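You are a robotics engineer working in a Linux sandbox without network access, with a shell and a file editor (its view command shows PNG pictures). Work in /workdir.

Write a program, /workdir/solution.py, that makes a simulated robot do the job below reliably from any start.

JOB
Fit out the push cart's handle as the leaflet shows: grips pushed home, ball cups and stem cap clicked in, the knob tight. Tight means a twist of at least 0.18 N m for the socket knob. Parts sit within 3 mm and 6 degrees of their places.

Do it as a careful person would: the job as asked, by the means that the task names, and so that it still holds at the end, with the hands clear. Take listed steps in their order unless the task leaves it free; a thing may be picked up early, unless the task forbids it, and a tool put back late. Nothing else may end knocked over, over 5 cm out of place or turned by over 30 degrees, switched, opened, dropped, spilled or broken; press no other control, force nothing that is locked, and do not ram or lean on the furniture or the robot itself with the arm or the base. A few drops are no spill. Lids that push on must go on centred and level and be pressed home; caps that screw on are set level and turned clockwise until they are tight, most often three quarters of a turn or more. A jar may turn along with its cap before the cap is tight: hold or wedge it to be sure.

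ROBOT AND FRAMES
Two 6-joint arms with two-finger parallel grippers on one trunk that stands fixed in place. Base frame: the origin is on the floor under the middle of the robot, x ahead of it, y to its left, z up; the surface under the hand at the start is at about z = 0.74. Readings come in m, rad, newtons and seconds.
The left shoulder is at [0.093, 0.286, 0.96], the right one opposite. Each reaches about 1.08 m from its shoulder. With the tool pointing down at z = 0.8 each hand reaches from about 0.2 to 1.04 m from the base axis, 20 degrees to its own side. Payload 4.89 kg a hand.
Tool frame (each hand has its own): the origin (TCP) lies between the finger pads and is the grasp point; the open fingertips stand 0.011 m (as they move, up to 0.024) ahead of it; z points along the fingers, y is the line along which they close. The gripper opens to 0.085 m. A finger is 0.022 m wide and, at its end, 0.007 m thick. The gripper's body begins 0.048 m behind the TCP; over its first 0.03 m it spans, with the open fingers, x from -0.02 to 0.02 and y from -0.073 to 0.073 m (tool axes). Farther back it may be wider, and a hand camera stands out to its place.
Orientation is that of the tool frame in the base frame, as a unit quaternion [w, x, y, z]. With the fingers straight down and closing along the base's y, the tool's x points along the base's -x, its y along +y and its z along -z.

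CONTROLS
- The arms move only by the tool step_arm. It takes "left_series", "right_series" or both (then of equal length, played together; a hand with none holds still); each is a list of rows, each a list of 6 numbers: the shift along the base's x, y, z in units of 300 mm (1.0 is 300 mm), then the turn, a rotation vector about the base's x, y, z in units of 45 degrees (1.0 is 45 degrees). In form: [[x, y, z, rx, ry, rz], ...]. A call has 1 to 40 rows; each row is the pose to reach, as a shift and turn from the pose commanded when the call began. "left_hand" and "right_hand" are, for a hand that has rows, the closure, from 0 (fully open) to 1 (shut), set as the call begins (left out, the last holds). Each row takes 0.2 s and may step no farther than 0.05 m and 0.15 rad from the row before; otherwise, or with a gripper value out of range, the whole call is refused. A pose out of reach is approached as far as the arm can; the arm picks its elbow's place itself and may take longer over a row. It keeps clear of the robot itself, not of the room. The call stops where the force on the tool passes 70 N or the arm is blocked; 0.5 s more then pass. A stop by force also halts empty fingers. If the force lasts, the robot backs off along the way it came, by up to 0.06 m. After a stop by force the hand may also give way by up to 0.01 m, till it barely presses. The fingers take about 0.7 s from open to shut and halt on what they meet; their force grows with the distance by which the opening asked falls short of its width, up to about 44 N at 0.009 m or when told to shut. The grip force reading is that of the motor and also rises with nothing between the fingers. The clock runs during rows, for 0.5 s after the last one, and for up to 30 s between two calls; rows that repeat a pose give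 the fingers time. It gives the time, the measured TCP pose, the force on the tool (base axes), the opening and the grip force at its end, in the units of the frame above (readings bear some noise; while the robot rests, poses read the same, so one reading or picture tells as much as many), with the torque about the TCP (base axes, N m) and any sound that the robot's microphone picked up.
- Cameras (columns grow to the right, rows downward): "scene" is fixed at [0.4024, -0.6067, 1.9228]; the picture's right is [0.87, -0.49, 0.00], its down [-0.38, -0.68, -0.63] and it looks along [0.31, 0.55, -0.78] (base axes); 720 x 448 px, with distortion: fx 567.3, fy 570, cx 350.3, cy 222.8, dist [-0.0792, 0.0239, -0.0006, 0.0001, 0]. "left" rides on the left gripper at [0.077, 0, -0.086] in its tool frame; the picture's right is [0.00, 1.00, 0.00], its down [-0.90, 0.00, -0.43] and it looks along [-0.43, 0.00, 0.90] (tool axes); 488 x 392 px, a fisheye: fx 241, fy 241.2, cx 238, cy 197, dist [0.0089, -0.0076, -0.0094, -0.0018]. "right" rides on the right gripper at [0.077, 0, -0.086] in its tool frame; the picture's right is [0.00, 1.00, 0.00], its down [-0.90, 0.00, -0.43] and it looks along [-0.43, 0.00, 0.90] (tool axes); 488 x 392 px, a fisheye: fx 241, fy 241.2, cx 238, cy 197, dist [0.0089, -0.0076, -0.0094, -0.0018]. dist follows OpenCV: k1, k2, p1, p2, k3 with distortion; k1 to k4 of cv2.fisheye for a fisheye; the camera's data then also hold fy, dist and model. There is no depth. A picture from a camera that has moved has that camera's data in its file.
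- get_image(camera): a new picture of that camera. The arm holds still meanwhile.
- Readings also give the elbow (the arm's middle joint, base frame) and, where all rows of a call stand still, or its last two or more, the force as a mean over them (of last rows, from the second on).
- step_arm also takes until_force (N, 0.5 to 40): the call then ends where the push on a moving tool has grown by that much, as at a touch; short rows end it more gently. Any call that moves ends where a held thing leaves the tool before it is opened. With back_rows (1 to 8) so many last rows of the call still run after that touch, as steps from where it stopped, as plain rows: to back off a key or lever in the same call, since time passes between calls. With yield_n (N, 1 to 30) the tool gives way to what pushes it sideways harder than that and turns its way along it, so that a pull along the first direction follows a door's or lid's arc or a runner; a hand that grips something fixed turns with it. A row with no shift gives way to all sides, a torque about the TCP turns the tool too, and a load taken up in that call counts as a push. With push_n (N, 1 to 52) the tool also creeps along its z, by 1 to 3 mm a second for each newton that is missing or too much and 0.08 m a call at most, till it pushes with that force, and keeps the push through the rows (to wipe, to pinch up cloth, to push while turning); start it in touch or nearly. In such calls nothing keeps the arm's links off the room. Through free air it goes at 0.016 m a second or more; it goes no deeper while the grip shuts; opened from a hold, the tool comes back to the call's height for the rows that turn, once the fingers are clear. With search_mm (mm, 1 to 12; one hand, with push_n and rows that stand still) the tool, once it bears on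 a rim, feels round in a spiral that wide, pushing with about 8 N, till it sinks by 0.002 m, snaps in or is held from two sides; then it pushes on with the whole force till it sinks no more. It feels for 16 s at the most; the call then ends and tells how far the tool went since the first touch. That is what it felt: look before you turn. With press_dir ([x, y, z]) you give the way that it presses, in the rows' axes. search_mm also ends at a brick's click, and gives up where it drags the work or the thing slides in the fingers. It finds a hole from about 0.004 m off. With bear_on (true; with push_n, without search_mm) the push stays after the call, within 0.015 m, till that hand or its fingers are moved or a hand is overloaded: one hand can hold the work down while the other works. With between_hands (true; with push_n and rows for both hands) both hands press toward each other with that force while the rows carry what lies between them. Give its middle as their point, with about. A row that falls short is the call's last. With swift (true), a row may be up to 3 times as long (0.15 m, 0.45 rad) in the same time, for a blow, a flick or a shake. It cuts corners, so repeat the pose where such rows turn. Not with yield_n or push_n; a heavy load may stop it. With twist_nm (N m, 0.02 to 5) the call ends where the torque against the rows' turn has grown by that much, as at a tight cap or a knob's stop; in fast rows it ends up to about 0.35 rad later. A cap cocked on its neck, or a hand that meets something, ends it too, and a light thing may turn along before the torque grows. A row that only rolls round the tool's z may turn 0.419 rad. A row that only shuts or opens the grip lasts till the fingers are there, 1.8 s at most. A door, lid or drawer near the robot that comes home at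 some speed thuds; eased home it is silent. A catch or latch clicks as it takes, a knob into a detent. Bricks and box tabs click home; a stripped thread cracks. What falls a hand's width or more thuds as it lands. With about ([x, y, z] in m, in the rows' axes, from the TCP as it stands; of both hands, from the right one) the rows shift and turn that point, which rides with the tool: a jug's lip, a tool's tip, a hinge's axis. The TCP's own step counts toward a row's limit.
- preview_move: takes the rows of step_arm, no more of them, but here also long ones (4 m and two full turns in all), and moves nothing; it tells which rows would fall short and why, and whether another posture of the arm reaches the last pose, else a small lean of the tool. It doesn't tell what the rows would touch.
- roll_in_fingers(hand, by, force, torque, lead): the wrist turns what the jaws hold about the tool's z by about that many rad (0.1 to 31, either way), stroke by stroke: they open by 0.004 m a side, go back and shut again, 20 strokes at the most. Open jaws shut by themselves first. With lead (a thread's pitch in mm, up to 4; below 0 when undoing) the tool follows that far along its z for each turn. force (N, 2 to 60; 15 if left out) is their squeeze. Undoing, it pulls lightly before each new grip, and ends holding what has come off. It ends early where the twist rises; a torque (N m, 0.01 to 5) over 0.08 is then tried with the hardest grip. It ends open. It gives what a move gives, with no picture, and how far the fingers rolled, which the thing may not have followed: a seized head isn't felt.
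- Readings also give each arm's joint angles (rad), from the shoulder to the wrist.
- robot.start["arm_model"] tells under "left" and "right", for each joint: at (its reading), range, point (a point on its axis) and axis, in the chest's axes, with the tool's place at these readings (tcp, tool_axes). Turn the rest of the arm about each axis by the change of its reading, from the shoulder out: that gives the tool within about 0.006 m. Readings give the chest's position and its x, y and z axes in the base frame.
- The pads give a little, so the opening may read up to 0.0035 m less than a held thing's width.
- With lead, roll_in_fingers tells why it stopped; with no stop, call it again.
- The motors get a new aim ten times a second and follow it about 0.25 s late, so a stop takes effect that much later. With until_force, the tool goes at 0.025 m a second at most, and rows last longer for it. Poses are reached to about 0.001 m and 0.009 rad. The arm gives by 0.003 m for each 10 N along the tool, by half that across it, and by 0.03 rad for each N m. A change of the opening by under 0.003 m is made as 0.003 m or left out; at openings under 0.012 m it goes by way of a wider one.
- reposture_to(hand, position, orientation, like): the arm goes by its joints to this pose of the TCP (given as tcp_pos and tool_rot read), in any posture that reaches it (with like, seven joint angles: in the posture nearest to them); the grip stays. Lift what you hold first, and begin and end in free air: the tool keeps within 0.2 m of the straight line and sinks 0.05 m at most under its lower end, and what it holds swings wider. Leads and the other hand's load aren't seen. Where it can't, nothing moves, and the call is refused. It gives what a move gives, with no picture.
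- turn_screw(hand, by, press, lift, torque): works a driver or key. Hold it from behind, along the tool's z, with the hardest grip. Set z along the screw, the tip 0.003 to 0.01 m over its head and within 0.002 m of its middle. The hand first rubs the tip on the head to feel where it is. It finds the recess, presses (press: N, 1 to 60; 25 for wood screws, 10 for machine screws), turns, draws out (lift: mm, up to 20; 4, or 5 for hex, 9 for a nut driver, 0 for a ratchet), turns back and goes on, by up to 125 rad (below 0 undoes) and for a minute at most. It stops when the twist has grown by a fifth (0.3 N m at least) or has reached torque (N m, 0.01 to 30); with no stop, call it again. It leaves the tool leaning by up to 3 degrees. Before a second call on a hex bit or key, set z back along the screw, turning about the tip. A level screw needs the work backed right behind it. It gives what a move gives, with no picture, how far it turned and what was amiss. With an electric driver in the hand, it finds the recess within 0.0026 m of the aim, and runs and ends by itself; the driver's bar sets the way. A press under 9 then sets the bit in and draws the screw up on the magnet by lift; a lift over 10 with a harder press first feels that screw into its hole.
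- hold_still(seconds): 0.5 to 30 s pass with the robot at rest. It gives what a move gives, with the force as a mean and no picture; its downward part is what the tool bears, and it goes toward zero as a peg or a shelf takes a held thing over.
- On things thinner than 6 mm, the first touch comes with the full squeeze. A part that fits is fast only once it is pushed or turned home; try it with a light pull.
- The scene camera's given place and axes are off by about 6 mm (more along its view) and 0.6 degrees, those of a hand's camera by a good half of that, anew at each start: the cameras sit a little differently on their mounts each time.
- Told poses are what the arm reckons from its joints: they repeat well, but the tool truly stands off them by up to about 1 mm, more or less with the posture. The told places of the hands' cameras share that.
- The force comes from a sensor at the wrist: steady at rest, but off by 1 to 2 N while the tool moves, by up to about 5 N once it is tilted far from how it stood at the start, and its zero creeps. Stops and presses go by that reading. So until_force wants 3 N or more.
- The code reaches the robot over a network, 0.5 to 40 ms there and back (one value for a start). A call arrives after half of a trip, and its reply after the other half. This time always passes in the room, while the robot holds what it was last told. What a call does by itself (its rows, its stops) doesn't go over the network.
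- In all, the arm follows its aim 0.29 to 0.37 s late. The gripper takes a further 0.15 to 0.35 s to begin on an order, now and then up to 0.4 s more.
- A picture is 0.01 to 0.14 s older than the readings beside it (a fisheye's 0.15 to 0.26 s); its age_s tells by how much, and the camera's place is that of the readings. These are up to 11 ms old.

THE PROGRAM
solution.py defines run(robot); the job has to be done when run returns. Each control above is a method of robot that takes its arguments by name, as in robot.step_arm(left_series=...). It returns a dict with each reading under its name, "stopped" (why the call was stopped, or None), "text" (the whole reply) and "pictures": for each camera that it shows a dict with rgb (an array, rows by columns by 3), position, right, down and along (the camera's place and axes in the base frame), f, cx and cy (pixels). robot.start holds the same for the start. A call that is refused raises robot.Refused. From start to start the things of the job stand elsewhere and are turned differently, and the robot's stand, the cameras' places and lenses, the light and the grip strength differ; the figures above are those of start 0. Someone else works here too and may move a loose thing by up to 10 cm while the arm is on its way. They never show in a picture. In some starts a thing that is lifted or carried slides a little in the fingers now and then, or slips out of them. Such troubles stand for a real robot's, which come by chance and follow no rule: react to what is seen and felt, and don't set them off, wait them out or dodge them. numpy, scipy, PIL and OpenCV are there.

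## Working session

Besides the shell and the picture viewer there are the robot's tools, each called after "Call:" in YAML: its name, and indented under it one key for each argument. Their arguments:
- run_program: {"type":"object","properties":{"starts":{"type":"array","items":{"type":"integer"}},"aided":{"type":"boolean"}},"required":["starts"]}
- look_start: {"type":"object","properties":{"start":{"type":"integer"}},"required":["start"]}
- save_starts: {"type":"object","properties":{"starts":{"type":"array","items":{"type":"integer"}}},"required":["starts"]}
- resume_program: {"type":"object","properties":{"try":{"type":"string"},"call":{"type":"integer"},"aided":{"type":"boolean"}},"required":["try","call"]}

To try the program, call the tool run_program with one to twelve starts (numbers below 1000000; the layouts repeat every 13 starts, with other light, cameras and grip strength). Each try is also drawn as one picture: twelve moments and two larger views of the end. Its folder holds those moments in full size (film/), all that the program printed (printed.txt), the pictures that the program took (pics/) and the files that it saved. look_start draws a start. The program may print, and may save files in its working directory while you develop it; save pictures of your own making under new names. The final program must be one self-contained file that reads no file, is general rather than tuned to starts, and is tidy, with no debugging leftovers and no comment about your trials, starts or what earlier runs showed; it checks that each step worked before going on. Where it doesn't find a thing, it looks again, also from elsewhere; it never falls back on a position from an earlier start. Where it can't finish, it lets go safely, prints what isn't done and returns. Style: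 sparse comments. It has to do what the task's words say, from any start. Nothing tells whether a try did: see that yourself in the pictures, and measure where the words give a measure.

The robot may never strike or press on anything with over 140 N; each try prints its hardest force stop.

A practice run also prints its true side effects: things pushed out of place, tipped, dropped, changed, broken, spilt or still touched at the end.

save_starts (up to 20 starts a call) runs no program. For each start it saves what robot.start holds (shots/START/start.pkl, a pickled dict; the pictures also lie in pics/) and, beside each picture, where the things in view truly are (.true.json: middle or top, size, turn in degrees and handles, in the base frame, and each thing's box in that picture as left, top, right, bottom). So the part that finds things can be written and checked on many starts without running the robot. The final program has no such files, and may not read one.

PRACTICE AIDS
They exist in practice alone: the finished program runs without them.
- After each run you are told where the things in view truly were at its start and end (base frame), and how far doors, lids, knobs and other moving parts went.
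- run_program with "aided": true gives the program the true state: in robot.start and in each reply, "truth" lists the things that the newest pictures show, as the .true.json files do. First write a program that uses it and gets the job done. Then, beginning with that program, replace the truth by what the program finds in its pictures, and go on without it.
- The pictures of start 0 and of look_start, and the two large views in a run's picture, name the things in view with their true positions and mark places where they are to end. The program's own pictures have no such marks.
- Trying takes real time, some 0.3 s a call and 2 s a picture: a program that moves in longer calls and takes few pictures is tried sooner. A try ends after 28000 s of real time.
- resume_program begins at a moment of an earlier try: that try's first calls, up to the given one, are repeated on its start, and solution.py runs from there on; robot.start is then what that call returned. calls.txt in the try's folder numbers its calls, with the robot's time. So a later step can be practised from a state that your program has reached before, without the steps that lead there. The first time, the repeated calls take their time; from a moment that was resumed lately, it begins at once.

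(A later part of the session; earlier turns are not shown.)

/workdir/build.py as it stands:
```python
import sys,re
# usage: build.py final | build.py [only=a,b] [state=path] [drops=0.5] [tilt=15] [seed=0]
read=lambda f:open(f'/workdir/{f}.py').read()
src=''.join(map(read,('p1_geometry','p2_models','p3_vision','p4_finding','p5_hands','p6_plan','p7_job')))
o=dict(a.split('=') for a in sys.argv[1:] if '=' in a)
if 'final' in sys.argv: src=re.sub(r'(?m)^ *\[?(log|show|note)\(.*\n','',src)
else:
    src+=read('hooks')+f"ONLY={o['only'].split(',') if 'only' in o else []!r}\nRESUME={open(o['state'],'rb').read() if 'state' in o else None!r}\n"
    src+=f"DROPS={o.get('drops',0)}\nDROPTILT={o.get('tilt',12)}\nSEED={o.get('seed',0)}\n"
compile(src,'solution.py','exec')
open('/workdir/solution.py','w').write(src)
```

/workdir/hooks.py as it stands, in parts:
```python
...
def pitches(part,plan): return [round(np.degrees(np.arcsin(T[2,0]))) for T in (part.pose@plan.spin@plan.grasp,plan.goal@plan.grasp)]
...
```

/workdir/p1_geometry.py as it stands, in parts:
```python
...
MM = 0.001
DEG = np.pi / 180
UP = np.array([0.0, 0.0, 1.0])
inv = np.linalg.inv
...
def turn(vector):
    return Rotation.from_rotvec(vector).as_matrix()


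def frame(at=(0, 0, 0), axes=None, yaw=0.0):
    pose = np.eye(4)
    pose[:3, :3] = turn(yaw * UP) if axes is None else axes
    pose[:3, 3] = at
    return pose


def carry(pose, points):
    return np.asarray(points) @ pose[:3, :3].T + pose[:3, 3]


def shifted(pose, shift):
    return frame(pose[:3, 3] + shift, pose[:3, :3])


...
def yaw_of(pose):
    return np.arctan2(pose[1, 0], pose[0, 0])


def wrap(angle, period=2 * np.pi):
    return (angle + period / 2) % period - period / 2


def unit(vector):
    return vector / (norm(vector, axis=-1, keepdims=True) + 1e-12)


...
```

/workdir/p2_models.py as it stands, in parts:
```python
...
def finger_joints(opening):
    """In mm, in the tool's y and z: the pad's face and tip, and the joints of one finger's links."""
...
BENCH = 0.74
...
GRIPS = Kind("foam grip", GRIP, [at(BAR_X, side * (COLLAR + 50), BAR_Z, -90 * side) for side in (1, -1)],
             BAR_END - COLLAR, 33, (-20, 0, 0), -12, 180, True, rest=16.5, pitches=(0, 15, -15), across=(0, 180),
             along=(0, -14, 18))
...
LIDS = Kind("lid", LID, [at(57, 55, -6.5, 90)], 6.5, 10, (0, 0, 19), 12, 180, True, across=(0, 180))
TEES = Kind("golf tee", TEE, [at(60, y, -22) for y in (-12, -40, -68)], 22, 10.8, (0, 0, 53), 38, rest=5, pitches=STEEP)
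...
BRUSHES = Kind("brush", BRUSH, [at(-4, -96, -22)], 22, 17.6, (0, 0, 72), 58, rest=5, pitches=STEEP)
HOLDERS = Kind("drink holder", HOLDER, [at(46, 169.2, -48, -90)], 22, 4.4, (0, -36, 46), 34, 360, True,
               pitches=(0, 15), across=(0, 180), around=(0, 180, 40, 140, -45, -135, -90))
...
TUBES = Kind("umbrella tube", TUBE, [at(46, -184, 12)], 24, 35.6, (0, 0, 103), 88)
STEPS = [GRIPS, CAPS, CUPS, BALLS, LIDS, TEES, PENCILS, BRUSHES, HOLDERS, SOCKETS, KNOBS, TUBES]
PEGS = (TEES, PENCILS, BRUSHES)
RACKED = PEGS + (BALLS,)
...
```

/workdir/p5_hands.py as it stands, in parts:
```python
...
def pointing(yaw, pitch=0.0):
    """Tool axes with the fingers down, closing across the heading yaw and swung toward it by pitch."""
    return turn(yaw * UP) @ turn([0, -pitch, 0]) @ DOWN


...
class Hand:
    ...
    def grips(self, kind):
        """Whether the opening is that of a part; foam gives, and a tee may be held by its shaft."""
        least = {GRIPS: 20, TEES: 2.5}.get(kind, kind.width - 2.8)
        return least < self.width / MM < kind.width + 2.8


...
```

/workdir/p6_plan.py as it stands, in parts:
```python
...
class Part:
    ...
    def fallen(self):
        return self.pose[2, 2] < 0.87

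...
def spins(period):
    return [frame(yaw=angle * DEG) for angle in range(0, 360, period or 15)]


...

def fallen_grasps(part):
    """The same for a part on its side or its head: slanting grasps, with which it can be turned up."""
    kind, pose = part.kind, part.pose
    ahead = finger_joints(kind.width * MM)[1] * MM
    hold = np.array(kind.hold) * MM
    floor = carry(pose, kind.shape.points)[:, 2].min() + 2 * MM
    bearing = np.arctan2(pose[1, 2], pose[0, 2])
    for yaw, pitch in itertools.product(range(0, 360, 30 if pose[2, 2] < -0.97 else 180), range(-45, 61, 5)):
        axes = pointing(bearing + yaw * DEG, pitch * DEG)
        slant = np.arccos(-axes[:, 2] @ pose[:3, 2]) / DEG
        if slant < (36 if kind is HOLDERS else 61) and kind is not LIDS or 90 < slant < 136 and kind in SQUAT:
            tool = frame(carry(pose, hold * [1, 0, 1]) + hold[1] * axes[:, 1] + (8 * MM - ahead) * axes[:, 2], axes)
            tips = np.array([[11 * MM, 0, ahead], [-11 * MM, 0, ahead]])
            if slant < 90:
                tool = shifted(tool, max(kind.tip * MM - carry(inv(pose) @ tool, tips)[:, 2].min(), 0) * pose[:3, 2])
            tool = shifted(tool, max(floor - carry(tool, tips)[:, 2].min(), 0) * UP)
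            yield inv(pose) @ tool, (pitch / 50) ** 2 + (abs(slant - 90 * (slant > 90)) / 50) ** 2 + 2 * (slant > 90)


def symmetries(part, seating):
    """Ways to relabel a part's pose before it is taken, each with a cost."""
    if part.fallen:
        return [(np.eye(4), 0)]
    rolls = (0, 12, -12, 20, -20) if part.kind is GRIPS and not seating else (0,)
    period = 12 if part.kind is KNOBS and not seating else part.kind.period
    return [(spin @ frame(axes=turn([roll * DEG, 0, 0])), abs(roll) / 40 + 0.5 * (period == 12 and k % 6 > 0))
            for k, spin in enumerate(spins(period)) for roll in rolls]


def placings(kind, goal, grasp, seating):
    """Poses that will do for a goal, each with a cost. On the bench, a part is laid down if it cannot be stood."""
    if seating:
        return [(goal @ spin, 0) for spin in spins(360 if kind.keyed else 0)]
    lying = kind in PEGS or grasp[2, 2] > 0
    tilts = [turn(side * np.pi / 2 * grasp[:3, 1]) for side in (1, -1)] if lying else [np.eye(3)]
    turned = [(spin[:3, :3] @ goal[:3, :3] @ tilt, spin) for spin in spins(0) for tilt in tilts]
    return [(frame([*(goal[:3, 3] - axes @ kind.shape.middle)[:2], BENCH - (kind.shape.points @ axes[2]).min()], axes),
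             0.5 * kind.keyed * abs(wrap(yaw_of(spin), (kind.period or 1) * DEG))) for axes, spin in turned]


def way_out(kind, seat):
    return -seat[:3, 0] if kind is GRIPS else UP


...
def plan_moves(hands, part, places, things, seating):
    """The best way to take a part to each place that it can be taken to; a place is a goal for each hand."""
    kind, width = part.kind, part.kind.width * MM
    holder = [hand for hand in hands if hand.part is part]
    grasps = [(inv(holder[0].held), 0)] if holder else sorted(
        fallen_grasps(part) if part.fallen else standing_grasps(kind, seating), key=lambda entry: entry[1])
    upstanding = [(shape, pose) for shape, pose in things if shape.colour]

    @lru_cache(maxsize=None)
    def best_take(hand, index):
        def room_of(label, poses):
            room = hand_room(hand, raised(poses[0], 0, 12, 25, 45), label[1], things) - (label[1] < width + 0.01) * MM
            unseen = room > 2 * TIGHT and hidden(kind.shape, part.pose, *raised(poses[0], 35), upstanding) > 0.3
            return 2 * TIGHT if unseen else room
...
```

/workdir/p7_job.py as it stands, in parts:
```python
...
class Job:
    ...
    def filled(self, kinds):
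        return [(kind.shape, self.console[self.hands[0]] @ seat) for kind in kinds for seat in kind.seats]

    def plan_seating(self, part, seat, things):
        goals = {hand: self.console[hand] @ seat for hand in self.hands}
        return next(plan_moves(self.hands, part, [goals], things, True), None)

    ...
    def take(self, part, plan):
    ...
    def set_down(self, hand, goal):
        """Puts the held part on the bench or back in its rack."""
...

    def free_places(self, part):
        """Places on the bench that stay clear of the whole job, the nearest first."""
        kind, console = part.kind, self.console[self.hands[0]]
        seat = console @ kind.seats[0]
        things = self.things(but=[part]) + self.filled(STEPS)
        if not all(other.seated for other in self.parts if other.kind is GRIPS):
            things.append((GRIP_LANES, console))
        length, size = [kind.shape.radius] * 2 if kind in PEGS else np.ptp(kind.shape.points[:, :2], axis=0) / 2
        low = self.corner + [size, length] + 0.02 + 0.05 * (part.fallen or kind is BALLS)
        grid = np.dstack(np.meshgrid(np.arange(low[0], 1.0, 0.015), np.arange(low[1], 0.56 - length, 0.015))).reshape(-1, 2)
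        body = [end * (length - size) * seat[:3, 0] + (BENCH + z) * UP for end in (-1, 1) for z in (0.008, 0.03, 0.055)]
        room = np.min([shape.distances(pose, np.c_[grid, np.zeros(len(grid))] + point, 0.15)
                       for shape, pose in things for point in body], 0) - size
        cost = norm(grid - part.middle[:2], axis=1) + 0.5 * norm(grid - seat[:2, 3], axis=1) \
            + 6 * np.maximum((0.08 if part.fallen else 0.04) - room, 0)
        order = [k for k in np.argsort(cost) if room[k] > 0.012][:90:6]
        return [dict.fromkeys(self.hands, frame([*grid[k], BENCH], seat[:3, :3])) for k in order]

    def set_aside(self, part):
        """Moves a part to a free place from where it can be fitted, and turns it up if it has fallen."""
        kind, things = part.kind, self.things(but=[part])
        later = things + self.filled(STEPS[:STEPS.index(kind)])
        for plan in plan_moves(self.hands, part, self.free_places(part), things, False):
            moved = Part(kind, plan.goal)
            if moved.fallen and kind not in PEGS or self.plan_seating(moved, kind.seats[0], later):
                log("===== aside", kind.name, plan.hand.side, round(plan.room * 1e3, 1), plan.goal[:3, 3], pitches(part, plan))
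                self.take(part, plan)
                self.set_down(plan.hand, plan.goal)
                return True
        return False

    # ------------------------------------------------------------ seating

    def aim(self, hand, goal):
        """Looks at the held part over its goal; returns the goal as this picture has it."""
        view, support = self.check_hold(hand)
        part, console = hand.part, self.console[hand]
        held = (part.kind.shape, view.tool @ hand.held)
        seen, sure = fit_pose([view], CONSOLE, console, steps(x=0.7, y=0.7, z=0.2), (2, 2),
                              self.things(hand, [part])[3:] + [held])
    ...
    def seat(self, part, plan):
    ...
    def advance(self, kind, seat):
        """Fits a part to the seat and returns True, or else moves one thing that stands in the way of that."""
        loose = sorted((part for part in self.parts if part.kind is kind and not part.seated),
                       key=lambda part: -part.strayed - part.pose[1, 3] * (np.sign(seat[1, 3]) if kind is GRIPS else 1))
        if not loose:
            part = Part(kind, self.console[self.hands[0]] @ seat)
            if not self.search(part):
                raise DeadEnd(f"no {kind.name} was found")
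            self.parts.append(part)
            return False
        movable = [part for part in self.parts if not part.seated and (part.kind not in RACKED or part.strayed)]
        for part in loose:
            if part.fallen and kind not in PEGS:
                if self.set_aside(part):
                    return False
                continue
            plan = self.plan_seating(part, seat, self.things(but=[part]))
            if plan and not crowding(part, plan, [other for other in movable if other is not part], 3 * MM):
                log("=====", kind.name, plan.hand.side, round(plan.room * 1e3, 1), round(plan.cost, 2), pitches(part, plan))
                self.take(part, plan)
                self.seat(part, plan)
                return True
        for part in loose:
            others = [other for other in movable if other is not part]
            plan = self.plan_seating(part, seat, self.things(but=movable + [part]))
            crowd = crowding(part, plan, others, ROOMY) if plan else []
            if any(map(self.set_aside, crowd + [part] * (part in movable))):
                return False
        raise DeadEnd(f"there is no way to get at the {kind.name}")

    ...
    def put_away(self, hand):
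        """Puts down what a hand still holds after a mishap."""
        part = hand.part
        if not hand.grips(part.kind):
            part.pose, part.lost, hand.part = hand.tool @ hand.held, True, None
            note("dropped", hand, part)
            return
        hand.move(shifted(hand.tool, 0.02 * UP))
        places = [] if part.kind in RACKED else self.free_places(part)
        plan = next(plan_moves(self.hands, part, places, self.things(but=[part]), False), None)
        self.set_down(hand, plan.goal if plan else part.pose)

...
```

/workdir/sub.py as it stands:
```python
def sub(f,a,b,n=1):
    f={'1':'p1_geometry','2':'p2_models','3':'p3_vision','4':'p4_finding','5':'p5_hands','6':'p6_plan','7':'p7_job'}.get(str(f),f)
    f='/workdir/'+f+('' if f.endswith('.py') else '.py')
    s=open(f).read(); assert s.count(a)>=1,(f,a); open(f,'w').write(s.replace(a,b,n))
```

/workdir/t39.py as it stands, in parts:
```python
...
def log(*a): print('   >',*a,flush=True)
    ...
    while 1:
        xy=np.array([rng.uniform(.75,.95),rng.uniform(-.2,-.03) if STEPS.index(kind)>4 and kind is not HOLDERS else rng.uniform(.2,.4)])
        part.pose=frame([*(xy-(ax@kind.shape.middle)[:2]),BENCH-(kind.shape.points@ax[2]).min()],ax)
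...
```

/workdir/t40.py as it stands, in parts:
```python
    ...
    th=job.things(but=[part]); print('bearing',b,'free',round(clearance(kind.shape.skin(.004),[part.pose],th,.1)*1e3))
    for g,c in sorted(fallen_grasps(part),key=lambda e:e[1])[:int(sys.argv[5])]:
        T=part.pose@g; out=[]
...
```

View /workdir/start0/pics/000_scene.png

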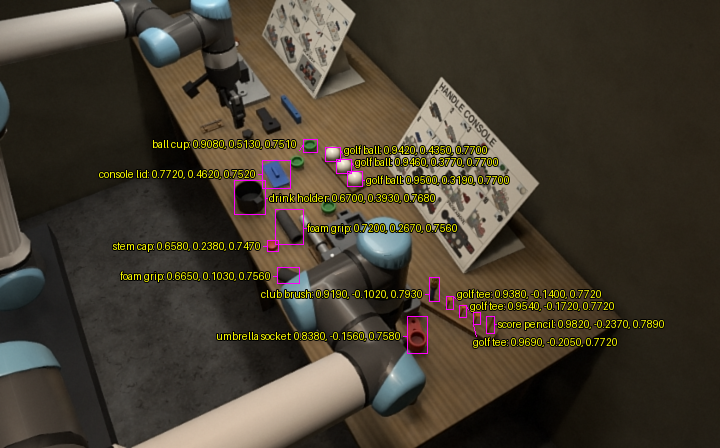

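```bash
cd /workdir && cat > e1.py <<'EOF'
from sub import sub
s=open('p6_plan.py').read()
a=s.index('def fallen_grasps'); b=s.index('def symmetries')
sub(6,s[a:b],'''def resting_tilt(kind, grasp):
    """The least tilt, in degrees, at which a part can be put down out of a grasp."""
    slant = tilt_of(grasp @ DOWN_FRAME)
    return 0 if slant < (36 if kind is HOLDERS else 61) else 90 if slant < 136 else 180


def fallen_grasps(part, seating):
    """The same for a part on its side or its head. Slanting grasps turn it up, a quarter turn at a time."""
    kind, pose = part.kind, part.pose
    ahead = finger_joints(kind.width * MM)[1] * MM
    tips = np.array([[11 * MM, 0, ahead], [-11 * MM, 0, ahead]])
    floor = carry(pose, kind.shape.points)[:, 2].min() + 2 * MM
    bearing = np.arctan2(pose[1, 2], pose[0, 2])
    lowers = (0, 20, 35) if kind in PEGS + (TUBES,) and not seating else (0,)
    for yaw, pitch, lower in itertools.product(range(0, 360, 30 if tilt_of(pose) > 150 else 180),
                                               np.arange(-45, 61, 7.5), lowers):
        axes = pointing(bearing + yaw * DEG, pitch * DEG)
        lower += 12 * (kind is TEES)
        hold = carry(pose, np.array([kind.hold[0], 0, kind.hold[2] - lower]) * MM) + kind.hold[1] * MM * axes[:, 1]
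        tool = frame(hold + (8 * MM - ahead) * axes[:, 2], axes)
        rest = resting_tilt(kind, inv(pose) @ tool)
        if rest == 0:
            tool = shifted(tool, max((kind.tip - lower) * MM - carry(inv(pose) @ tool, tips)[:, 2].min(), 0) * pose[:3, 2])
        grasp = inv(pose) @ shifted(tool, max(floor - carry(tool, tips)[:, 2].min(), 0) * UP)
        if kind is not LIDS and (kind not in PEGS or seating == (rest == 0)):
            yield grasp, (pitch / 50) ** 2 + ((tilt_of(grasp @ DOWN_FRAME) - rest) / 50) ** 2 + rest / 20 + lower / 60


''')
s=open('p6_plan.py').read()
a=s.index('def placings'); b=s.index('def way_out')
sub(6,s[a:b],'''def placings(kind, goal, grasp, seating):
    """Poses that will do for a goal, each with a cost. A part that has to be laid down had best lie crosswise."""
    if seating:
        return [(goal @ spin, 0) for spin in spins(360 if kind.keyed else 0)]
    rest = resting_tilt(kind, grasp) * DEG
    side = unit(grasp[:3, 1] * [1, 1, 0]) * np.sign(np.cross(grasp[:3, 1], UP) @ grasp[:3, 2])
    turned = [(spin[:3, :3] @ goal[:3, :3] @ turn(rest * side), spin) for spin in spins(0)]
    return [(frame([*(goal[:3, 3] - axes @ kind.shape.middle)[:2], BENCH - (kind.shape.points @ axes[2]).min()], axes),
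             abs(axes[0, 2]) + 0.5 * kind.keyed * (not rest) * abs(wrap(yaw_of(spin), (kind.period or 1) * DEG)))
            for axes, spin in turned]


''')
sub(6,'fallen_grasps(part) if part.fallen','fallen_grasps(part, seating) if part.fallen')
sub(6,'return self.pose[2, 2] < 0.87','return tilt_of(self.pose) > 30')
sub(6,'tilt_of(grasp @ DOWN_FRAME)\n    return 0','180 - tilt_of(grasp)\n    return 0')
sub(6,'(tilt_of(grasp @ DOWN_FRAME) - rest)','(180 - tilt_of(grasp) - rest)')
sub(1,'''def wrap(''','''def tilt_of(pose):
    """How many degrees a pose's z leans from the vertical."""
    return np.arccos(np.clip(pose[2, 2], -1, 1)) / DEG


def wrap(''')
sub(5,'''        """Whether the opening is that of a part; foam gives, and a tee may be held by its shaft."""
        least = {GRIPS: 20, TEES: 2.5}.get(kind, kind.width - 2.8)''','''        """Whether the opening is that of a part; foam gives, and long parts may be held by the shaft."""
        least = {GRIPS: 20, TEES: 2, BRUSHES: 9, TUBES: 27}.get(kind, kind.width - 2.8)''')
sub(7,'''        goals = {hand: self.console[hand] @ seat for hand in self.hands}
        return next(''','''        if part.fallen and part.kind not in PEGS:
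            return None
        goals = {hand: self.console[hand] @ seat for hand in self.hands}
        return next(''')
s=open('p7_job.py').read()
a=s.index('    def set_aside'); b=s.index('    # ------------------------------------------------------------ seating')
sub(7,s[a:b],'''    def plan_aside(self, part, things, roundabout=False):
        """A move that turns a fallen part up or makes a part ready to fit; if roundabout, one that leads to that."""
        kind = part.kind
        later = things + self.filled(STEPS[:STEPS.index(kind)])
        for plan in plan_moves(self.hands, part, self.free_places(part, things), things, False):
            moved = Part(kind, plan.goal)
            if (moved.fallen and tilt_of(moved.pose) < tilt_of(part.pose) - 40 or self.plan_seating(moved, kind.seats[0], later)
                    or roundabout and self.plan_aside(moved, things)):
                return plan
        return None

    def set_aside(self, part):
        """Moves a part to a free place; returns whether there was a way to."""
        things = self.things(but=[part])
        plan = self.plan_aside(part, things) or part.fallen and self.plan_aside(part, things, True)
        if plan:
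            log("===== aside", part.kind.name, plan.hand.side, round(plan.room * 1e3, 1), plan.goal[:3, 3], pitches(part, plan), round(tilt_of(plan.goal)))
            self.take(part, plan)
            self.set_down(plan.hand, plan.goal)
        return bool(plan)

''')
sub(7,'def free_places(self, part):','def free_places(self, part, things):')
sub(7,'things = self.things(but=[part]) + self.filled(STEPS)\n','things = things + self.filled(STEPS)\n')
sub(7,'''        places = [] if part.kind in RACKED else self.free_places(part)
        plan = next(plan_moves(self.hands, part, places, self.things(but=[part]), False), None)''','''        things = self.things(but=[part])
        places = [] if part.kind in RACKED else self.free_places(part, things)
        plan = next(plan_moves(self.hands, part, places, things, False), None)''')
sub(7,'''            if part.fallen and kind not in PEGS:
                if self.set_aside(part):
                    return False
                continue
            plan = self.plan_seating(part, seat, self.things(but=[part]))''','''            plan = self.plan_seating(part, seat, self.things(but=[part]))''')
sub(7,'''                self.seat(part, plan)
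                return True
''','''                self.seat(part, plan)
                return True
            if part.fallen and not plan and self.set_aside(part):
                return False
''')
EOF
python3 e1.py && sed -i 's/> .004: break/> .004: break/' t39.py && (timeout 550 python3 t39.py 1 > o1.txt 2>&1 & timeout 550 python3 t39.py 2 > o2.txt 2>&1; wait; cat o1.txt o2.txt | cut -c1-150)
```

```text
## golf tee 86 [ 0.8347 -0.0593] -175
   > ===== golf tee right 9.2 0.97 [-15, -15]
   time 1 False
## pencil 90 [ 0.8159 -0.066 ] 148
   DEAD END there is no way to get at the pencil
   time 2 False
## brush 88 [ 0.8025 -0.0724] 109
   DEAD END there is no way to get at the brush
   time 4 False
## umbrella tube 88 [ 0.8532 -0.1803] 101
   > ===== aside umbrella tube right 12.8 [ 0.808  -0.2756  0.7577] [0, 2] 90
   > ===== aside umbrella tube right 11.2 [ 0.8077 -0.2203  0.74  ] [30, -60] 0
   > ===== umbrella tube right 15.0 0.53 [-15, -15]
   time 6 True
## ball cup 180 [0.9053 0.3226] -135
   > ===== aside ball cup left 5.2 [0.8699 0.3782 0.76  ] [-45, 45] 90
   > ===== aside ball cup left 15.0 [0.87  0.367 0.74 ] [45, -45] 0
   > ===== ball cup left 15.0 1.26 [0, 0]
   time 2 True
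## ball cup 51 [0.7579 0.3057] -29
   > ===== aside ball cup left 0.9 [0.75  0.322 0.74 ] [0, -51] 0
   > ===== ball cup left 14.3 1.25 [0, 0]
   time 1 True
## stem cap 90 [0.9205 0.3186] 166
   > ===== aside stem cap left 15.0 [0.8637 0.3757 0.74  ] [-37, 53] 0
   > ===== stem cap left 15.0 1.22 [0, 0]
   time 2 True
## stem cap 180 [0.918  0.3019] 94
   DEAD END there is no way to get at the stem cap
   time 189 False
## knob 66 [ 0.9139 -0.0838] -176
   > ===== aside knob right 0.8 [ 0.837  -0.1763  0.74  ] [-7, 59] 0
   > ===== knob right 15.0 0.84 [0, 0]
      stroke room 1.8
   time 1 True
## knob 180 [ 0.7883 -0.0636] -76
   DEAD END there is no way to get at the knob
   time 9 False
## drink holder 90 [0.7663 0.371 ] 69
   DEAD END there is no way to get at the drink holder
   time 42 False
## umbrella socket 180 [ 0.8048 -0.1988] -49
   > ===== aside umbrella socket right 7.5 [ 0.8713 -0.2084  0.775 ] [22, 23] 180
   > ===== aside umbrella socket right 15.0 [ 0.8146 -0.2244  0.791 ] [45, -45] 90
   > ===== aside umbrella socket right 10.7 [ 0.8115 -0.2008  0.74  ] [38, -52] 0
   > ===== umbrella socket right 8.7 0.88 [0, 0]
   time 6 True
## golf tee 86 [ 0.8097 -0.0616] 94
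   > ===== golf tee right 9.2 0.97 [-15, -15]
   time 2 False
## pencil 90 [ 0.87   -0.0761] 33
   DEAD END there is no way to get at the pencil
   time 2 False
## brush 88 [ 0.8815 -0.1044] 68
   DEAD END there is no way to get at the brush
   time 2 False
## umbrella tube 88 [ 0.7714 -0.1822] 54
   > ===== aside umbrella tube right 6.5 [ 0.7627 -0.1903  0.74  ] [30, -58] 0
   > ===== umbrella tube right 15.0 0.54 [-15, -15]
   time 1 True
## ball cup 180 [0.9269 0.336 ] 73
   > ===== aside ball cup left 3.2 [0.8699 0.3782 0.76  ] [-45, 45] 90
   > ===== aside ball cup left 15.0 [0.87  0.367 0.74 ] [45, -45] 0
   > ===== ball cup left 15.0 1.26 [0, 0]
   time 2 True
## ball cup 51 [0.8789 0.2813] -53
   > ===== aside ball cup left 8.7 [0.75  0.322 0.74 ] [7, -44] 0
   > ===== ball cup left 14.3 1.25 [0, 0]
   time 1 True
## stem cap 90 [0.8687 0.3724] -174
   > ===== aside stem cap left 15.0 [0.8637 0.3757 0.74  ] [-30, 60] 0
   > ===== stem cap left 15.0 1.22 [0, 0]
   time 2 True
## stem cap 180 [0.9284 0.3227] 158
   DEAD END there is no way to get at the stem cap
   time 221 False
## knob 66 [ 0.7932 -0.1829] -61
   > ===== aside knob right 4.2 [ 0.837  -0.1916  0.74  ] [38, -29] 0
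   > ===== knob right 15.0 0.78 [0, 0]
      stroke room 1.8
   time 2 True
## knob 180 [ 0.8904 -0.1224] 14
   > ===== aside knob right 6.9 [ 0.8353 -0.1906  0.7624] [0, 0] 180
   > ===== aside knob right 15.0 [ 0.8357 -0.2028  0.7567] [45, -45] 90
   > ===== aside knob right 7.6 [ 0.8182 -0.1957  0.7567] [8, 8] 90
   > ===== aside knob right 15.0 [ 0.8367 -0.2058  0.74  ] [45, -45] 0
   > ===== knob right 7.7 0.66 [0, 0]
      stroke room 1.8
   time 14 True
## drink holder 90 [0.917 0.277] -36
   DEAD END there is no way to get at the drink holder
   time 38 False
## umbrella socket 180 [ 0.8314 -0.1667] -9
   > ===== aside umbrella socket right 9.0 [ 0.8258 -0.2349  0.775 ] [0, 0] 180
   > ===== aside umbrella socket right 12.2 [ 0.8567 -0.227   0.8057] [45, -45] 90
   > ===== aside umbrella socket right 11.9 [ 0.8625 -0.2299  0.74  ] [38, -52] 0
   > ===== umbrella socket right 15.0 1.19 [0, 0]
   time 6 True
```

```bash
cd /workdir && python3 - <<'EOF'
from sub import sub
sub(6,'(8 * MM - ahead) * axes[:, 2]','(6 * MM - ahead) * axes[:, 2]')
EOF
sed -i 's/fallen_grasps(part),/fallen_grasps(part,False),/' t40.py; timeout 300 python3 t40.py holder 90 0.7663 0.371 2 | cut -c1-170
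```

```text
[('cket', [0.86, -0.2]), ('lder', [0.67, 0.45]), ('tube', [0.75, -0.2]), ('knob', [0.72, -0.11])]
bearing 0 free 85
   pitch 60 slant 30 camup -0.87 floor -3.4 cl -4 l reach 0 st 0.89 roll 3.1 fold 0.11 wrist 32 r reach 0 st 1.20 roll 2.8 fold 0.50 wrist 25
   pitch 0 slant 90 camup 0.0 floor 31.9 cl 15 l reach 1 st 0.62 roll -0.1 fold 0.00 wrist 32 r reach 0 st 0.94 roll -0.7 fold 0.00 wrist 32
bearing 45 free 77
   pitch 60 slant 30 camup -0.87 floor -3.4 cl 15 l reach 0 st 0.80 roll -2.9 fold 0.38 wrist 32 r reach 0 st 1.25 roll -3.1 fold 0.03 wrist 32
   pitch 0 slant 90 camup 0.0 floor 31.9 cl 15 l reach 1 st 0.64 roll 0.7 fold 0.00 wrist 32 r reach 0 st 0.97 roll 0.1 fold 0.00 wrist 32
bearing 90 free 95
   pitch 60 slant 30 camup -0.87 floor -3.4 cl 15 l reach 1 st 0.61 roll -2.4 fold 0.77 wrist 32 r reach 0 st 1.17 roll -2.8 fold 0.55 wrist 32
   pitch 0 slant 90 camup 0.0 floor 31.9 cl 15 l reach 1 st 0.64 roll 1.4 fold 0.00 wrist 32 r reach 0 st 0.99 roll 0.9 fold 0.00 wrist 32
bearing 135 free 77
   pitch 60 slant 30 camup -0.87 floor -3.4 cl 15 l reach 1 st 0.43 roll -1.0 fold 0.82 wrist 32 r reach 0 st 0.96 roll -1.9 fold 0.85 wrist 32
   pitch 0 slant 90 camup 0.0 floor 31.9 cl 15 l reach 1 st 0.61 roll 2.2 fold 0.00 wrist 32 r reach 0 st 0.99 roll 1.6 fold 0.00 wrist 32
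bearing 180 free 85
   pitch 60 slant 30 camup -0.87 floor -3.4 cl 15 l reach 1 st 0.42 roll -0.1 fold 0.09 wrist 14 r reach 0 st 0.82 roll -0.5 fold 0.66 wrist 26
   pitch 0 slant 90 camup 0.0 floor 31.9 cl 15 l reach 0 st 0.58 roll 3.0 fold 0.00 wrist 32 r reach 0 st 0.97 roll 2.4 fold 0.00 wrist 32
bearing 225 free 77
   pitch 60 slant 30 camup -0.87 floor -3.4 cl 1 l reach 1 st 0.54 roll 0.6 fold 0.72 wrist 31 r reach 1 st 0.77 roll 0.1 fold 0.12 wrist 5
   pitch 0 slant 90 camup -0.0 floor 31.9 cl 15 l reach 1 st 0.56 roll -2.5 fold 0.00 wrist 32 r reach 0 st 0.94 roll -3.1 fold 0.00 wrist 32
bearing 270 free 95
   pitch 60 slant 30 camup -0.87 floor -3.4 cl -13 l reach 1 st 0.69 roll 2.0 fold 0.85 wrist 5 r reach 0 st 0.84 roll 0.8 fold 0.76 wrist -54
   pitch 0 slant 90 camup 0.0 floor 31.9 cl 15 l reach 1 st 0.57 roll -1.7 fold 0.00 wrist 32 r reach 0 st 0.92 roll -2.3 fold 0.00 wrist 32
bearing 315 free 77
   pitch 60 slant 30 camup -0.87 floor -3.4 cl 15 l reach 0 st 0.85 roll 2.7 fold 0.57 wrist 32 r reach 0 st 1.01 roll 2.1 fold 0.83 wrist 32
   pitch 0 slant 90 camup 0.0 floor 31.9 cl 15 l reach 1 st 0.59 roll -0.9 fold 0.00 wrist 32 r reach 0 st 0.92 roll -1.5 fold 0.00 wrist 32
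```

```bash
cd /workdir && python3 - <<'EOF'
from sub import sub
sub(6,'np.arange(-45, 61, 7.5)','np.arange(-60, 61, 7.5)')
s=open('t39.py').read()
s=s.replace("rng.uniform(-.2,-.03)","rng.uniform(-.24,-.1)")
open('t39.py','w').write(s)
EOF
(timeout 550 python3 t39.py 3 > o1.txt 2>&1 & timeout 550 python3 t30.py 012_4 012_8 012_9 012_10 012_12 012_3 > o2.txt 2>&1; wait; cat o1.txt o2.txt | cut -c1-150)
```

```text
## golf tee 86 [ 0.7974 -0.1278] 31
   > ===== aside golf tee right 10.4 [ 0.7957 -0.2066  0.7454] [15, 19] 90
   > ===== golf tee left 3.8 5.01 [37, -52]
   time 3 True
## pencil 90 [ 0.8282 -0.1677] -150
   > ===== aside pencil right 3.2 [ 1.0001 -0.0276  0.7432] [22, 22] 90
   > ===== aside pencil right 2.4 [1.0151 0.0174 0.7432] [-22, -23] 90
   > ===== pencil right 10.3 2.65 [30, -60]
   time 3 True
## brush 88 [ 0.8674 -0.1367] 155
   DEAD END there is no way to get at the brush
   time 2 False
## umbrella tube 88 [ 0.8068 -0.1492] -15
   > ===== aside umbrella tube right 4.3 [ 0.793  -0.2606  0.7577] [-22, -21] 90
   > ===== aside umbrella tube right 8.0 [ 0.7927 -0.2053  0.74  ] [30, -60] 0
   > ===== umbrella tube right 15.0 0.54 [-15, -15]
   time 4 True
## ball cup 180 [0.8128 0.3783] -109
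   > ===== aside ball cup left 11.4 [0.7499 0.3332 0.76  ] [52, -38] 90
   > ===== aside ball cup left 15.0 [0.6899 0.3332 0.76  ] [0, 0] 90
   > ===== aside ball cup left 7.9 [0.69  0.322 0.74 ] [-38, 52] 0
   > ===== ball cup left 15.0 1.25 [0, 0]
   time 10 True
## ball cup 51 [0.8443 0.3547] -149
   > ===== aside ball cup left 13.3 [0.855 0.367 0.74 ] [-38, 14] 0
   > ===== ball cup left 15.0 1.26 [0, 0]
   time 1 True
## stem cap 90 [0.8914 0.2748] 11
   > ===== aside stem cap left 15.0 [0.8637 0.3685 0.7537] [0, 0] 90
   > ===== aside stem cap left 12.3 [0.8637 0.3757 0.74  ] [53, -37] 0
   > ===== stem cap left 15.0 1.22 [0, 0]
   time 3 True
## stem cap 180 [0.8821 0.3863] 33
   > ===== aside stem cap left 12.3 [0.8637 0.3829 0.7537] [-45, 45] 90
   > ===== aside stem cap left 15.0 [0.8637 0.3757 0.74  ] [52, -37] 0
   > ===== stem cap left 15.0 1.22 [0, 0]
   time 2 True
## knob 66 [ 0.876  -0.1983] 75
   > ===== aside knob right 2.7 [ 0.837  -0.1913  0.74  ] [-7, 59] 0
   > ===== knob right 15.0 0.75 [0, 0]
      stroke room 1.7
   time 1 True
## knob 180 [ 0.8357 -0.1338] -92
   > ===== aside knob right 1.8 [ 0.8371 -0.2028  0.7564] [60, -30] 90
   > ===== aside knob right 7.8 [ 0.8497 -0.1804  0.7564] [-7, -8] 90
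   > ===== aside knob right 14.4 [ 0.837  -0.1919  0.74  ] [45, -45] 0
   > ===== knob right 12.1 0.71 [0, 0]
      stroke room 1.8
   time 7 True
## drink holder 90 [0.7705 0.37  ] -43
   > ===== aside drink holder left 15.0 [0.7531 0.3646 0.778 ] [0, 0] 90
   > ===== aside drink holder left 15.0 [0.753 0.4   0.74 ] [60, -30] 0
   > ===== drink holder left 15.0 0.65 [0, 0]
   time 2 True
## umbrella socket 180 [ 0.8459 -0.2195] 142
   > ===== aside umbrella socket right 9.0 [ 0.8714 -0.2259  0.7609] [-45, 45] 90
   > ===== aside umbrella socket right 3.8 [ 0.8702 -0.2005  0.74  ] [45, -45] 0
   > ===== umbrella socket right 6.7 1.29 [0, 0]
   time 2 True
## 012_4 19
   > ===== aside foam grip right 8.2 [0.6557 0.152  0.7567] [0, 0] 0
      stroke room 1.3
   time 13 unseated []
## 012_8 19
   > ===== aside knob left 0.2 [ 0.6653 -0.0776  0.74  ] [0, 0] 0
      stroke room 1.3
   time 26 unseated []
## 012_9 19
   > ===== aside foam grip right 8.6 [0.6517 0.182  0.7567] [0, 0] 0
   > ===== aside umbrella socket right 15.0 [ 0.6559 -0.1381  0.74  ] [0, 0] 0
      stroke room 1.3
   time 11 unseated []
## 012_10 19
   > ===== aside drink holder left 15.0 [0.838  0.4549 0.7401] [0, 0] 0
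   > ===== aside foam grip right 9.6 [0.6517 0.152  0.7568] [0, 0] 0
   > ===== aside umbrella tube right 15.0 [ 0.8627 -0.1804  0.74  ] [0, 0] 0
      stroke room 1.2
   time 25 unseated []
## 012_12 19
   > ===== aside drink holder left 15.0 [0.853 0.38  0.74 ] [0, 0] 0
   > ===== aside foam grip left 5.4 [0.6517 0.032  0.7567] [0, 0] 0
      stroke room 1.6
   time 15 unseated []
Traceback (most recent call last):
  File "/workdir/t30.py", line 28, in <module>
    for a in sys.argv[1:]: dry(fake(job_of(a)),a)
                                    ~~~~~~^^^
  File "/workdir/t30.py", line 6, in job_of
    def job_of(a,n=0): return restore(Job,types.SimpleNamespace(start=start),R(a).state(n))
                                                                             ~^^^
  File "<string>", line 54, in __init__
IndexError: list index out of range
```

```bash
cd /workdir && python3 build.py
```

```text
(no output)
```

Call:
run_program:
  starts: [4,8,9,10,12,14]
  aided: true

```text
start 4: the program ran to its end; ended at 937 s after 492 calls; force stops 0; side effects: none; picture: runs/013_start4/film.png
truly, at the start (base frame, m): foam grip middle [0.69, 0.152, 0.756], turned -102.0 degrees; foam grip middle [0.678, 0.016, 0.756], turned -70.0 degrees; golf ball middle [0.964, 0.406, 0.77], turned -93.0 degrees; golf ball middle [0.961, 0.348, 0.77], turned -93.0 degrees; golf ball middle [0.957, 0.29, 0.77], turned -93.0 degrees; golf tee middle [0.93, -0.172, 0.772], turned -104.0 degrees; golf tee middle [0.921, -0.207, 0.772], turned -104.0 degrees; golf tee middle [0.913, -0.242, 0.772], turned -104.0 degrees; score pencil middle [0.903, -0.276, 0.789], turned -104.0 degrees; club brush middle [0.938, -0.13, 0.793], turned -104.0 degrees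; console lid middle [0.775, 0.419, 0.752], turned -92.0 degrees; drink holder middle [0.68, 0.426, 0.768], turned -92.0 degrees; umbrella socket middle [0.805, -0.16, 0.758], turned -80.0 degrees; umbrella tube middle [0.75, -0.261, 0.795], turned -61.0 degrees; stem cap middle [0.735, 0.309, 0.747], turned -73.0 degrees; ball cup middle [0.759, 0.532, 0.751], turned -92.0 degrees
truly, at the end (base frame, m): foam grip middle [0.753, -0.017, 0.791], turned -90.0 degrees; foam grip middle [0.753, 0.196, 0.791], turned 90.0 degrees; golf ball middle [0.809, 0.09, 0.817], turned -153.0 degrees; golf ball middle [0.809, 0.03, 0.817], turned 176.0 degrees; golf ball middle [0.809, 0.15, 0.817], turned -139.0 degrees; golf tee middle [0.87, 0.078, 0.795], turned -103.0 degrees; golf tee middle [0.87, 0.049, 0.795], turned -79.0 degrees; golf tee middle [0.87, 0.022, 0.795], turned -68.0 degrees; score pencil middle [0.869, -0.006, 0.812], turned -95.0 degrees; club brush middle [0.805, -0.007, 0.816], turned -14.0 degrees; console lid middle [0.865, 0.145, 0.795], turned 90.0 degrees; drink holder middle [0.855, 0.251, 0.77], turned -90.0 degrees; umbrella socket middle [0.855, -0.07, 0.808], turned -90.0 degrees; umbrella tube middle [0.855, -0.094, 0.857], turned -46.0 degrees; stem cap middle [0.755, 0.09, 0.817], turned -103.0 degrees; ball cup middle [0.809, 0.03, 0.791], turned -120.0 degrees
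The handle is fitted out.

start 8: the program ran to its end; ended at 860 s after 454 calls; force stops 0; side effects: none; picture: runs/013_start8/film.png
truly, at the start (base frame, m): foam grip middle [0.797, 0.275, 0.756], turned -74.0 degrees; foam grip middle [0.681, 0.034, 0.756], turned -69.0 degrees; golf ball middle [0.911, 0.479, 0.77], turned -87.0 degrees; golf ball middle [0.915, 0.421, 0.77], turned -87.0 degrees; golf ball middle [0.918, 0.363, 0.77], turned -87.0 degrees; golf tee middle [0.923, -0.163, 0.772], turned -82.0 degrees; golf tee middle [0.928, -0.199, 0.772], turned -82.0 degrees; golf tee middle [0.933, -0.234, 0.772], turned -82.0 degrees; score pencil middle [0.937, -0.269, 0.789], turned -82.0 degrees; club brush middle [0.915, -0.121, 0.793], turned -82.0 degrees; console lid middle [0.781, 0.416, 0.752], turned -92.0 degrees; drink holder middle [0.673, 0.413, 0.768], turned -97.0 degrees; umbrella socket middle [0.821, -0.229, 0.758], turned -66.0 degrees; umbrella tube middle [0.694, -0.245, 0.795], turned -75.0 degrees; stem cap middle [0.689, 0.193, 0.747], turned -64.0 degrees; ball cup middle [0.807, 0.507, 0.751], turned -98.0 degrees
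truly, at the end (base frame, m): foam grip middle [0.753, 0.196, 0.792], turned -90.0 degrees; foam grip middle [0.753, -0.016, 0.791], turned 90.0 degrees; golf ball middle [0.809, 0.09, 0.817], turned -160.0 degrees; golf ball middle [0.809, 0.03, 0.817], turned -178.0 degrees; golf ball middle [0.809, 0.15, 0.817], turned -131.0 degrees; golf tee middle [0.87, 0.078, 0.795], turned -112.0 degrees; golf tee middle [0.869, 0.051, 0.795], turned 23.0 degrees; golf tee middle [0.87, 0.023, 0.795], turned 23.0 degrees; score pencil middle [0.869, -0.006, 0.812], turned -55.0 degrees; club brush middle [0.805, -0.006, 0.816], turned -22.0 degrees; console lid middle [0.865, 0.145, 0.795], turned 90.0 degrees; drink holder middle [0.856, 0.251, 0.77], turned -90.0 degrees; umbrella socket middle [0.855, -0.071, 0.808], turned -90.0 degrees; umbrella tube middle [0.855, -0.096, 0.857], turned -59.0 degrees; stem cap middle [0.755, 0.09, 0.817], turned -61.0 degrees; ball cup middle [0.809, 0.03, 0.791], turned -127.0 degrees
The handle is fitted out.

start 9: the program ran to its end; ended at 932 s after 493 calls; force stops 0; side effects: none; picture: runs/013_start9/film.png
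truly, at the start (base frame, m): foam grip middle [0.688, 0.171, 0.756], turned -97.0 degrees; foam grip middle [0.68, 0.021, 0.756], turned -64.0 degrees; golf ball middle [1.004, 0.427, 0.77], turned -127.0 degrees; golf ball middle [0.969, 0.38, 0.77], turned -127.0 degrees; golf ball middle [0.934, 0.334, 0.77], turned -127.0 degrees; golf tee middle [0.921, -0.202, 0.772], turned -87.0 degrees; golf tee middle [0.922, -0.238, 0.772], turned -87.0 degrees; golf tee middle [0.924, -0.274, 0.772], turned -87.0 degrees; score pencil middle [0.925, -0.309, 0.789], turned -87.0 degrees; club brush middle [0.917, -0.159, 0.793], turned -87.0 degrees; console lid middle [0.777, 0.407, 0.752], turned -100.0 degrees; drink holder middle [0.685, 0.402, 0.768], turned -90.0 degrees; umbrella socket middle [0.772, -0.133, 0.758], turned -73.0 degrees; umbrella tube middle [0.758, -0.295, 0.795], turned -112.0 degrees; stem cap middle [0.686, 0.304, 0.747], turned -60.0 degrees; ball cup middle [0.844, 0.507, 0.751], turned -83.0 degrees
truly, at the end (base frame, m): foam grip middle [0.753, -0.016, 0.791], turned -90.0 degrees; foam grip middle [0.753, 0.196, 0.791], turned -90.0 degrees; golf ball middle [0.809, 0.09, 0.817], turned -159.0 degrees; golf ball middle [0.809, 0.03, 0.817], turned 172.0 degrees; golf ball middle [0.809, 0.15, 0.817], turned -172.0 degrees; golf tee middle [0.87, 0.078, 0.795], turned -102.0 degrees; golf tee middle [0.87, 0.051, 0.795], turned 17.0 degrees; golf tee middle [0.869, 0.023, 0.795], turned 33.0 degrees; score pencil middle [0.869, -0.006, 0.812], turned -56.0 degrees; club brush middle [0.805, -0.006, 0.816], turned -12.0 degrees; console lid middle [0.866, 0.144, 0.795], turned 90.0 degrees; drink holder middle [0.855, 0.251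, 0.771], turned -90.0 degrees; umbrella socket middle [0.856, -0.071, 0.808], turned -88.0 degrees; umbrella tube middle [0.856, -0.095, 0.857], turned -97.0 degrees; stem cap middle [0.755, 0.09, 0.817], turned -120.0 degrees; ball cup middle [0.809, 0.03, 0.791], turned -143.0 degrees
The handle is fitted out.

start 10: the program ran to its end; ended at 942 s after 491 calls; force stops 0; side effects: none; picture: runs/013_start10/film.png
truly, at the start (base frame, m): foam grip middle [0.694, 0.141, 0.756], turned -95.0 degrees; foam grip middle [0.674, -0.051, 0.756], turned -84.0 degrees; golf ball middle [1.001, 0.413, 0.77], turned -86.0 degrees; golf ball middle [1.006, 0.355, 0.77], turned -86.0 degrees; golf ball middle [1.01, 0.297, 0.77], turned -86.0 degrees; golf tee middle [0.945, -0.194, 0.772], turned -85.0 degrees; golf tee middle [0.948, -0.23, 0.772], turned -85.0 degrees; golf tee middle [0.952, -0.266, 0.772], turned -85.0 degrees; score pencil middle [0.954, -0.301, 0.789], turned -84.0 degrees; club brush middle [0.94, -0.152, 0.793], turned -84.0 degrees; console lid middle [0.729, 0.459, 0.752], turned -121.0 degrees; drink holder middle [0.738, 0.32, 0.768], turned -88.0 degrees; umbrella socket middle [0.846, -0.273, 0.758], turned -63.0 degrees; umbrella tube middle [0.758, -0.144, 0.795], turned -57.0 degrees; stem cap middle [0.655, 0.323, 0.747], turned -86.0 degrees; ball cup middle [0.928, 0.469, 0.751], turned -129.0 degrees
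truly, at the end (base frame, m): foam grip middle [0.753, -0.017, 0.791], turned -90.0 degrees; foam grip middle [0.753, 0.196, 0.791], turned 90.0 degrees; golf ball middle [0.809, 0.09, 0.817], turned -55.0 degrees; golf ball middle [0.809, 0.03, 0.817], turned -86.0 degrees; golf ball middle [0.809, 0.15, 0.817], turned -130.0 degrees; golf tee middle [0.87, 0.078, 0.795], turned -99.0 degrees; golf tee middle [0.87, 0.049, 0.795], turned -70.0 degrees; golf tee middle [0.869, 0.023, 0.795], turned 6.0 degrees; score pencil middle [0.869, -0.006, 0.812], turned -69.0 degrees; club brush middle [0.805, -0.006, 0.816], turned -19.0 degrees; console lid middle [0.867, 0.144, 0.795], turned 90.0 degrees; drink holder middle [0.855, 0.251, 0.77], turned -90.0 degrees; umbrella socket middle [0.855, -0.071, 0.808], turned -90.0 degrees; umbrella tube middle [0.855, -0.094, 0.857], turned -57.0 degrees; stem cap middle [0.755, 0.09, 0.817], turned -100.0 degrees; ball cup middle [0.809, 0.03, 0.791], turned -159.0 degrees
The handle is fitted out.

start 12: the program ran to its end; ended at 303 s after 160 calls; force stops 0; side effects: console top on the floor; picture: runs/013_start12/film.png
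truly, at the start (base frame, m): foam grip middle [0.679, 0.166, 0.756], turned -111.0 degrees; foam grip middle [0.705, 0.0, 0.756], turned -80.0 degrees; golf ball middle [0.95, 0.485, 0.77], turned -94.0 degrees; golf ball middle [0.946, 0.427, 0.77], turned -94.0 degrees; golf ball middle [0.942, 0.369, 0.77], turned -94.0 degrees; golf tee middle [0.915, -0.084, 0.772], turned -81.0 degrees; golf tee middle [0.921, -0.119, 0.772], turned -81.0 degrees; golf tee middle [0.926, -0.155, 0.772], turned -81.0 degrees; score pencil middle [0.93, -0.19, 0.789], turned -81.0 degrees; club brush middle [0.907, -0.042, 0.793], turned -81.0 degrees; console lid middle [0.717, 0.46, 0.752], turned -90.0 degrees; drink holder middle [0.749, 0.322, 0.768], turned -86.0 degrees; umbrella socket middle [0.834, -0.244, 0.758], turned -99.0 degrees; umbrella tube middle [0.734, -0.269, 0.795], turned -121.0 degrees; stem cap middle [0.673, 0.325, 0.747], turned -77.0 degrees; ball cup middle [0.8, 0.543, 0.751], turned -57.0 degrees
truly, at the end (base frame, m): foam grip middle [0.753, 0.196, 0.791], turned 90.0 degrees; foam grip middle [0.753, -0.016, 0.791], turned -90.0 degrees; golf ball middle [0.95, 0.485, 0.77], turned -94.0 degrees; golf ball middle [0.946, 0.427, 0.77], turned -94.0 degrees; golf ball middle [0.942, 0.369, 0.77], turned -94.0 degrees; golf tee middle [0.915, -0.084, 0.772], turned -81.0 degrees; golf tee middle [0.921, -0.119, 0.772], turned -81.0 degrees; golf tee middle [0.926, -0.155, 0.772], turned -81.0 degrees; score pencil middle [0.93, -0.19, 0.789], turned -81.0 degrees; club brush middle [0.907, -0.042, 0.793], turned -81.0 degrees; console lid middle [0.717, 0.46, 0.752], turned -90.0 degrees; drink holder middle [0.853, 0.373, 0.768],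 turned -91.0 degrees; umbrella socket middle [0.834, -0.244, 0.758], turned -99.0 degrees; umbrella tube middle [0.734, -0.269, 0.795], turned -121.0 degrees; ball cup middle [0.8, 0.543, 0.751], turned -57.0 degrees; ball cup middle [0.86, 0.474, 0.751], turned -69.0 degrees
Stopped: no stem cap was found. Not fitted: stem cap, ball cup, ball cup, ball cup, golf ball, golf ball, golf ball, lid, golf tee, golf tee, golf tee, pencil, brush, drink holder, umbrella socket, knob, umbrella tube.

start 14: the program ran to its end; ended at 322 s after 167 calls; force stops 0; side effects: none; picture: runs/013_start14/film.png
truly, at the start (base frame, m): foam grip middle [0.685, 0.16, 0.756], turned -99.0 degrees; foam grip middle [0.664, -0.038, 0.756], turned -60.0 degrees; golf ball middle [0.92, 0.521, 0.77], turned -89.0 degrees; golf ball middle [0.921, 0.463, 0.77], turned -89.0 degrees; golf ball middle [0.922, 0.405, 0.77], turned -89.0 degrees; golf tee middle [0.969, -0.256, 0.772], turned -114.0 degrees; golf tee middle [0.954, -0.289, 0.772], turned -114.0 degrees; score pencil middle [0.939, -0.321, 0.789], turned -114.0 degrees; club brush middle [1.0, -0.184, 0.793], turned -114.0 degrees; console lid middle [0.772, 0.395, 0.752], turned -89.0 degrees; drink holder middle [0.657, 0.427, 0.768], turned -89.0 degrees; umbrella socket middle [0.86, -0.166, 0.758], turned -111.0 degrees; umbrella tube middle [0.774, -0.138, 0.795], turned -87.0 degrees; stem cap middle [0.657, 0.261, 0.747], turned -83.0 degrees; ball cup middle [0.77, 0.492, 0.751], turned -54.0 degrees; ball cup middle [0.842, 0.43, 0.751], turned -85.0 degrees
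truly, at the end (base frame, m): foam grip middle [0.753, 0.196, 0.791], turned 90.0 degrees; foam grip middle [0.753, -0.016, 0.791], turned -90.0 degrees; golf ball middle [0.92, 0.521, 0.77], turned -89.0 degrees; golf ball middle [0.921, 0.463, 0.77], turned -89.0 degrees; golf ball middle [0.922, 0.405, 0.77], turned -89.0 degrees; golf tee middle [0.984, -0.223, 0.772], turned -114.0 degrees; golf tee middle [0.969, -0.256, 0.772], turned -114.0 degrees; golf tee middle [0.954, -0.289, 0.772], turned -114.0 degrees; score pencil middle [0.939, -0.321, 0.789], turned -114.0 degrees; club brush middle [1.0, -0.184, 0.793], turned -114.0 degrees; console lid middle [0.772, 0.395, 0.752], turned -89.0 degrees; drink holder middle [0.657, 0.427, 0.768], turned -89.0 degrees; umbrella socket middle [0.86, -0.166, 0.758], turned -111.0 degrees; umbrella tube middle [0.938, -0.121, 0.795], turned -87.0 degrees; stem cap middle [0.683, 0.167, 0.747], turned -98.0 degrees; ball cup middle [0.77, 0.492, 0.751], turned -54.0 degrees
Stopped: no stem cap was found. Not fitted: stem cap, ball cup, ball cup, ball cup, golf ball, golf ball, golf ball, lid, golf tee, golf tee, golf tee, pencil, brush, drink holder, umbrella socket, knob, umbrella tube.
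```

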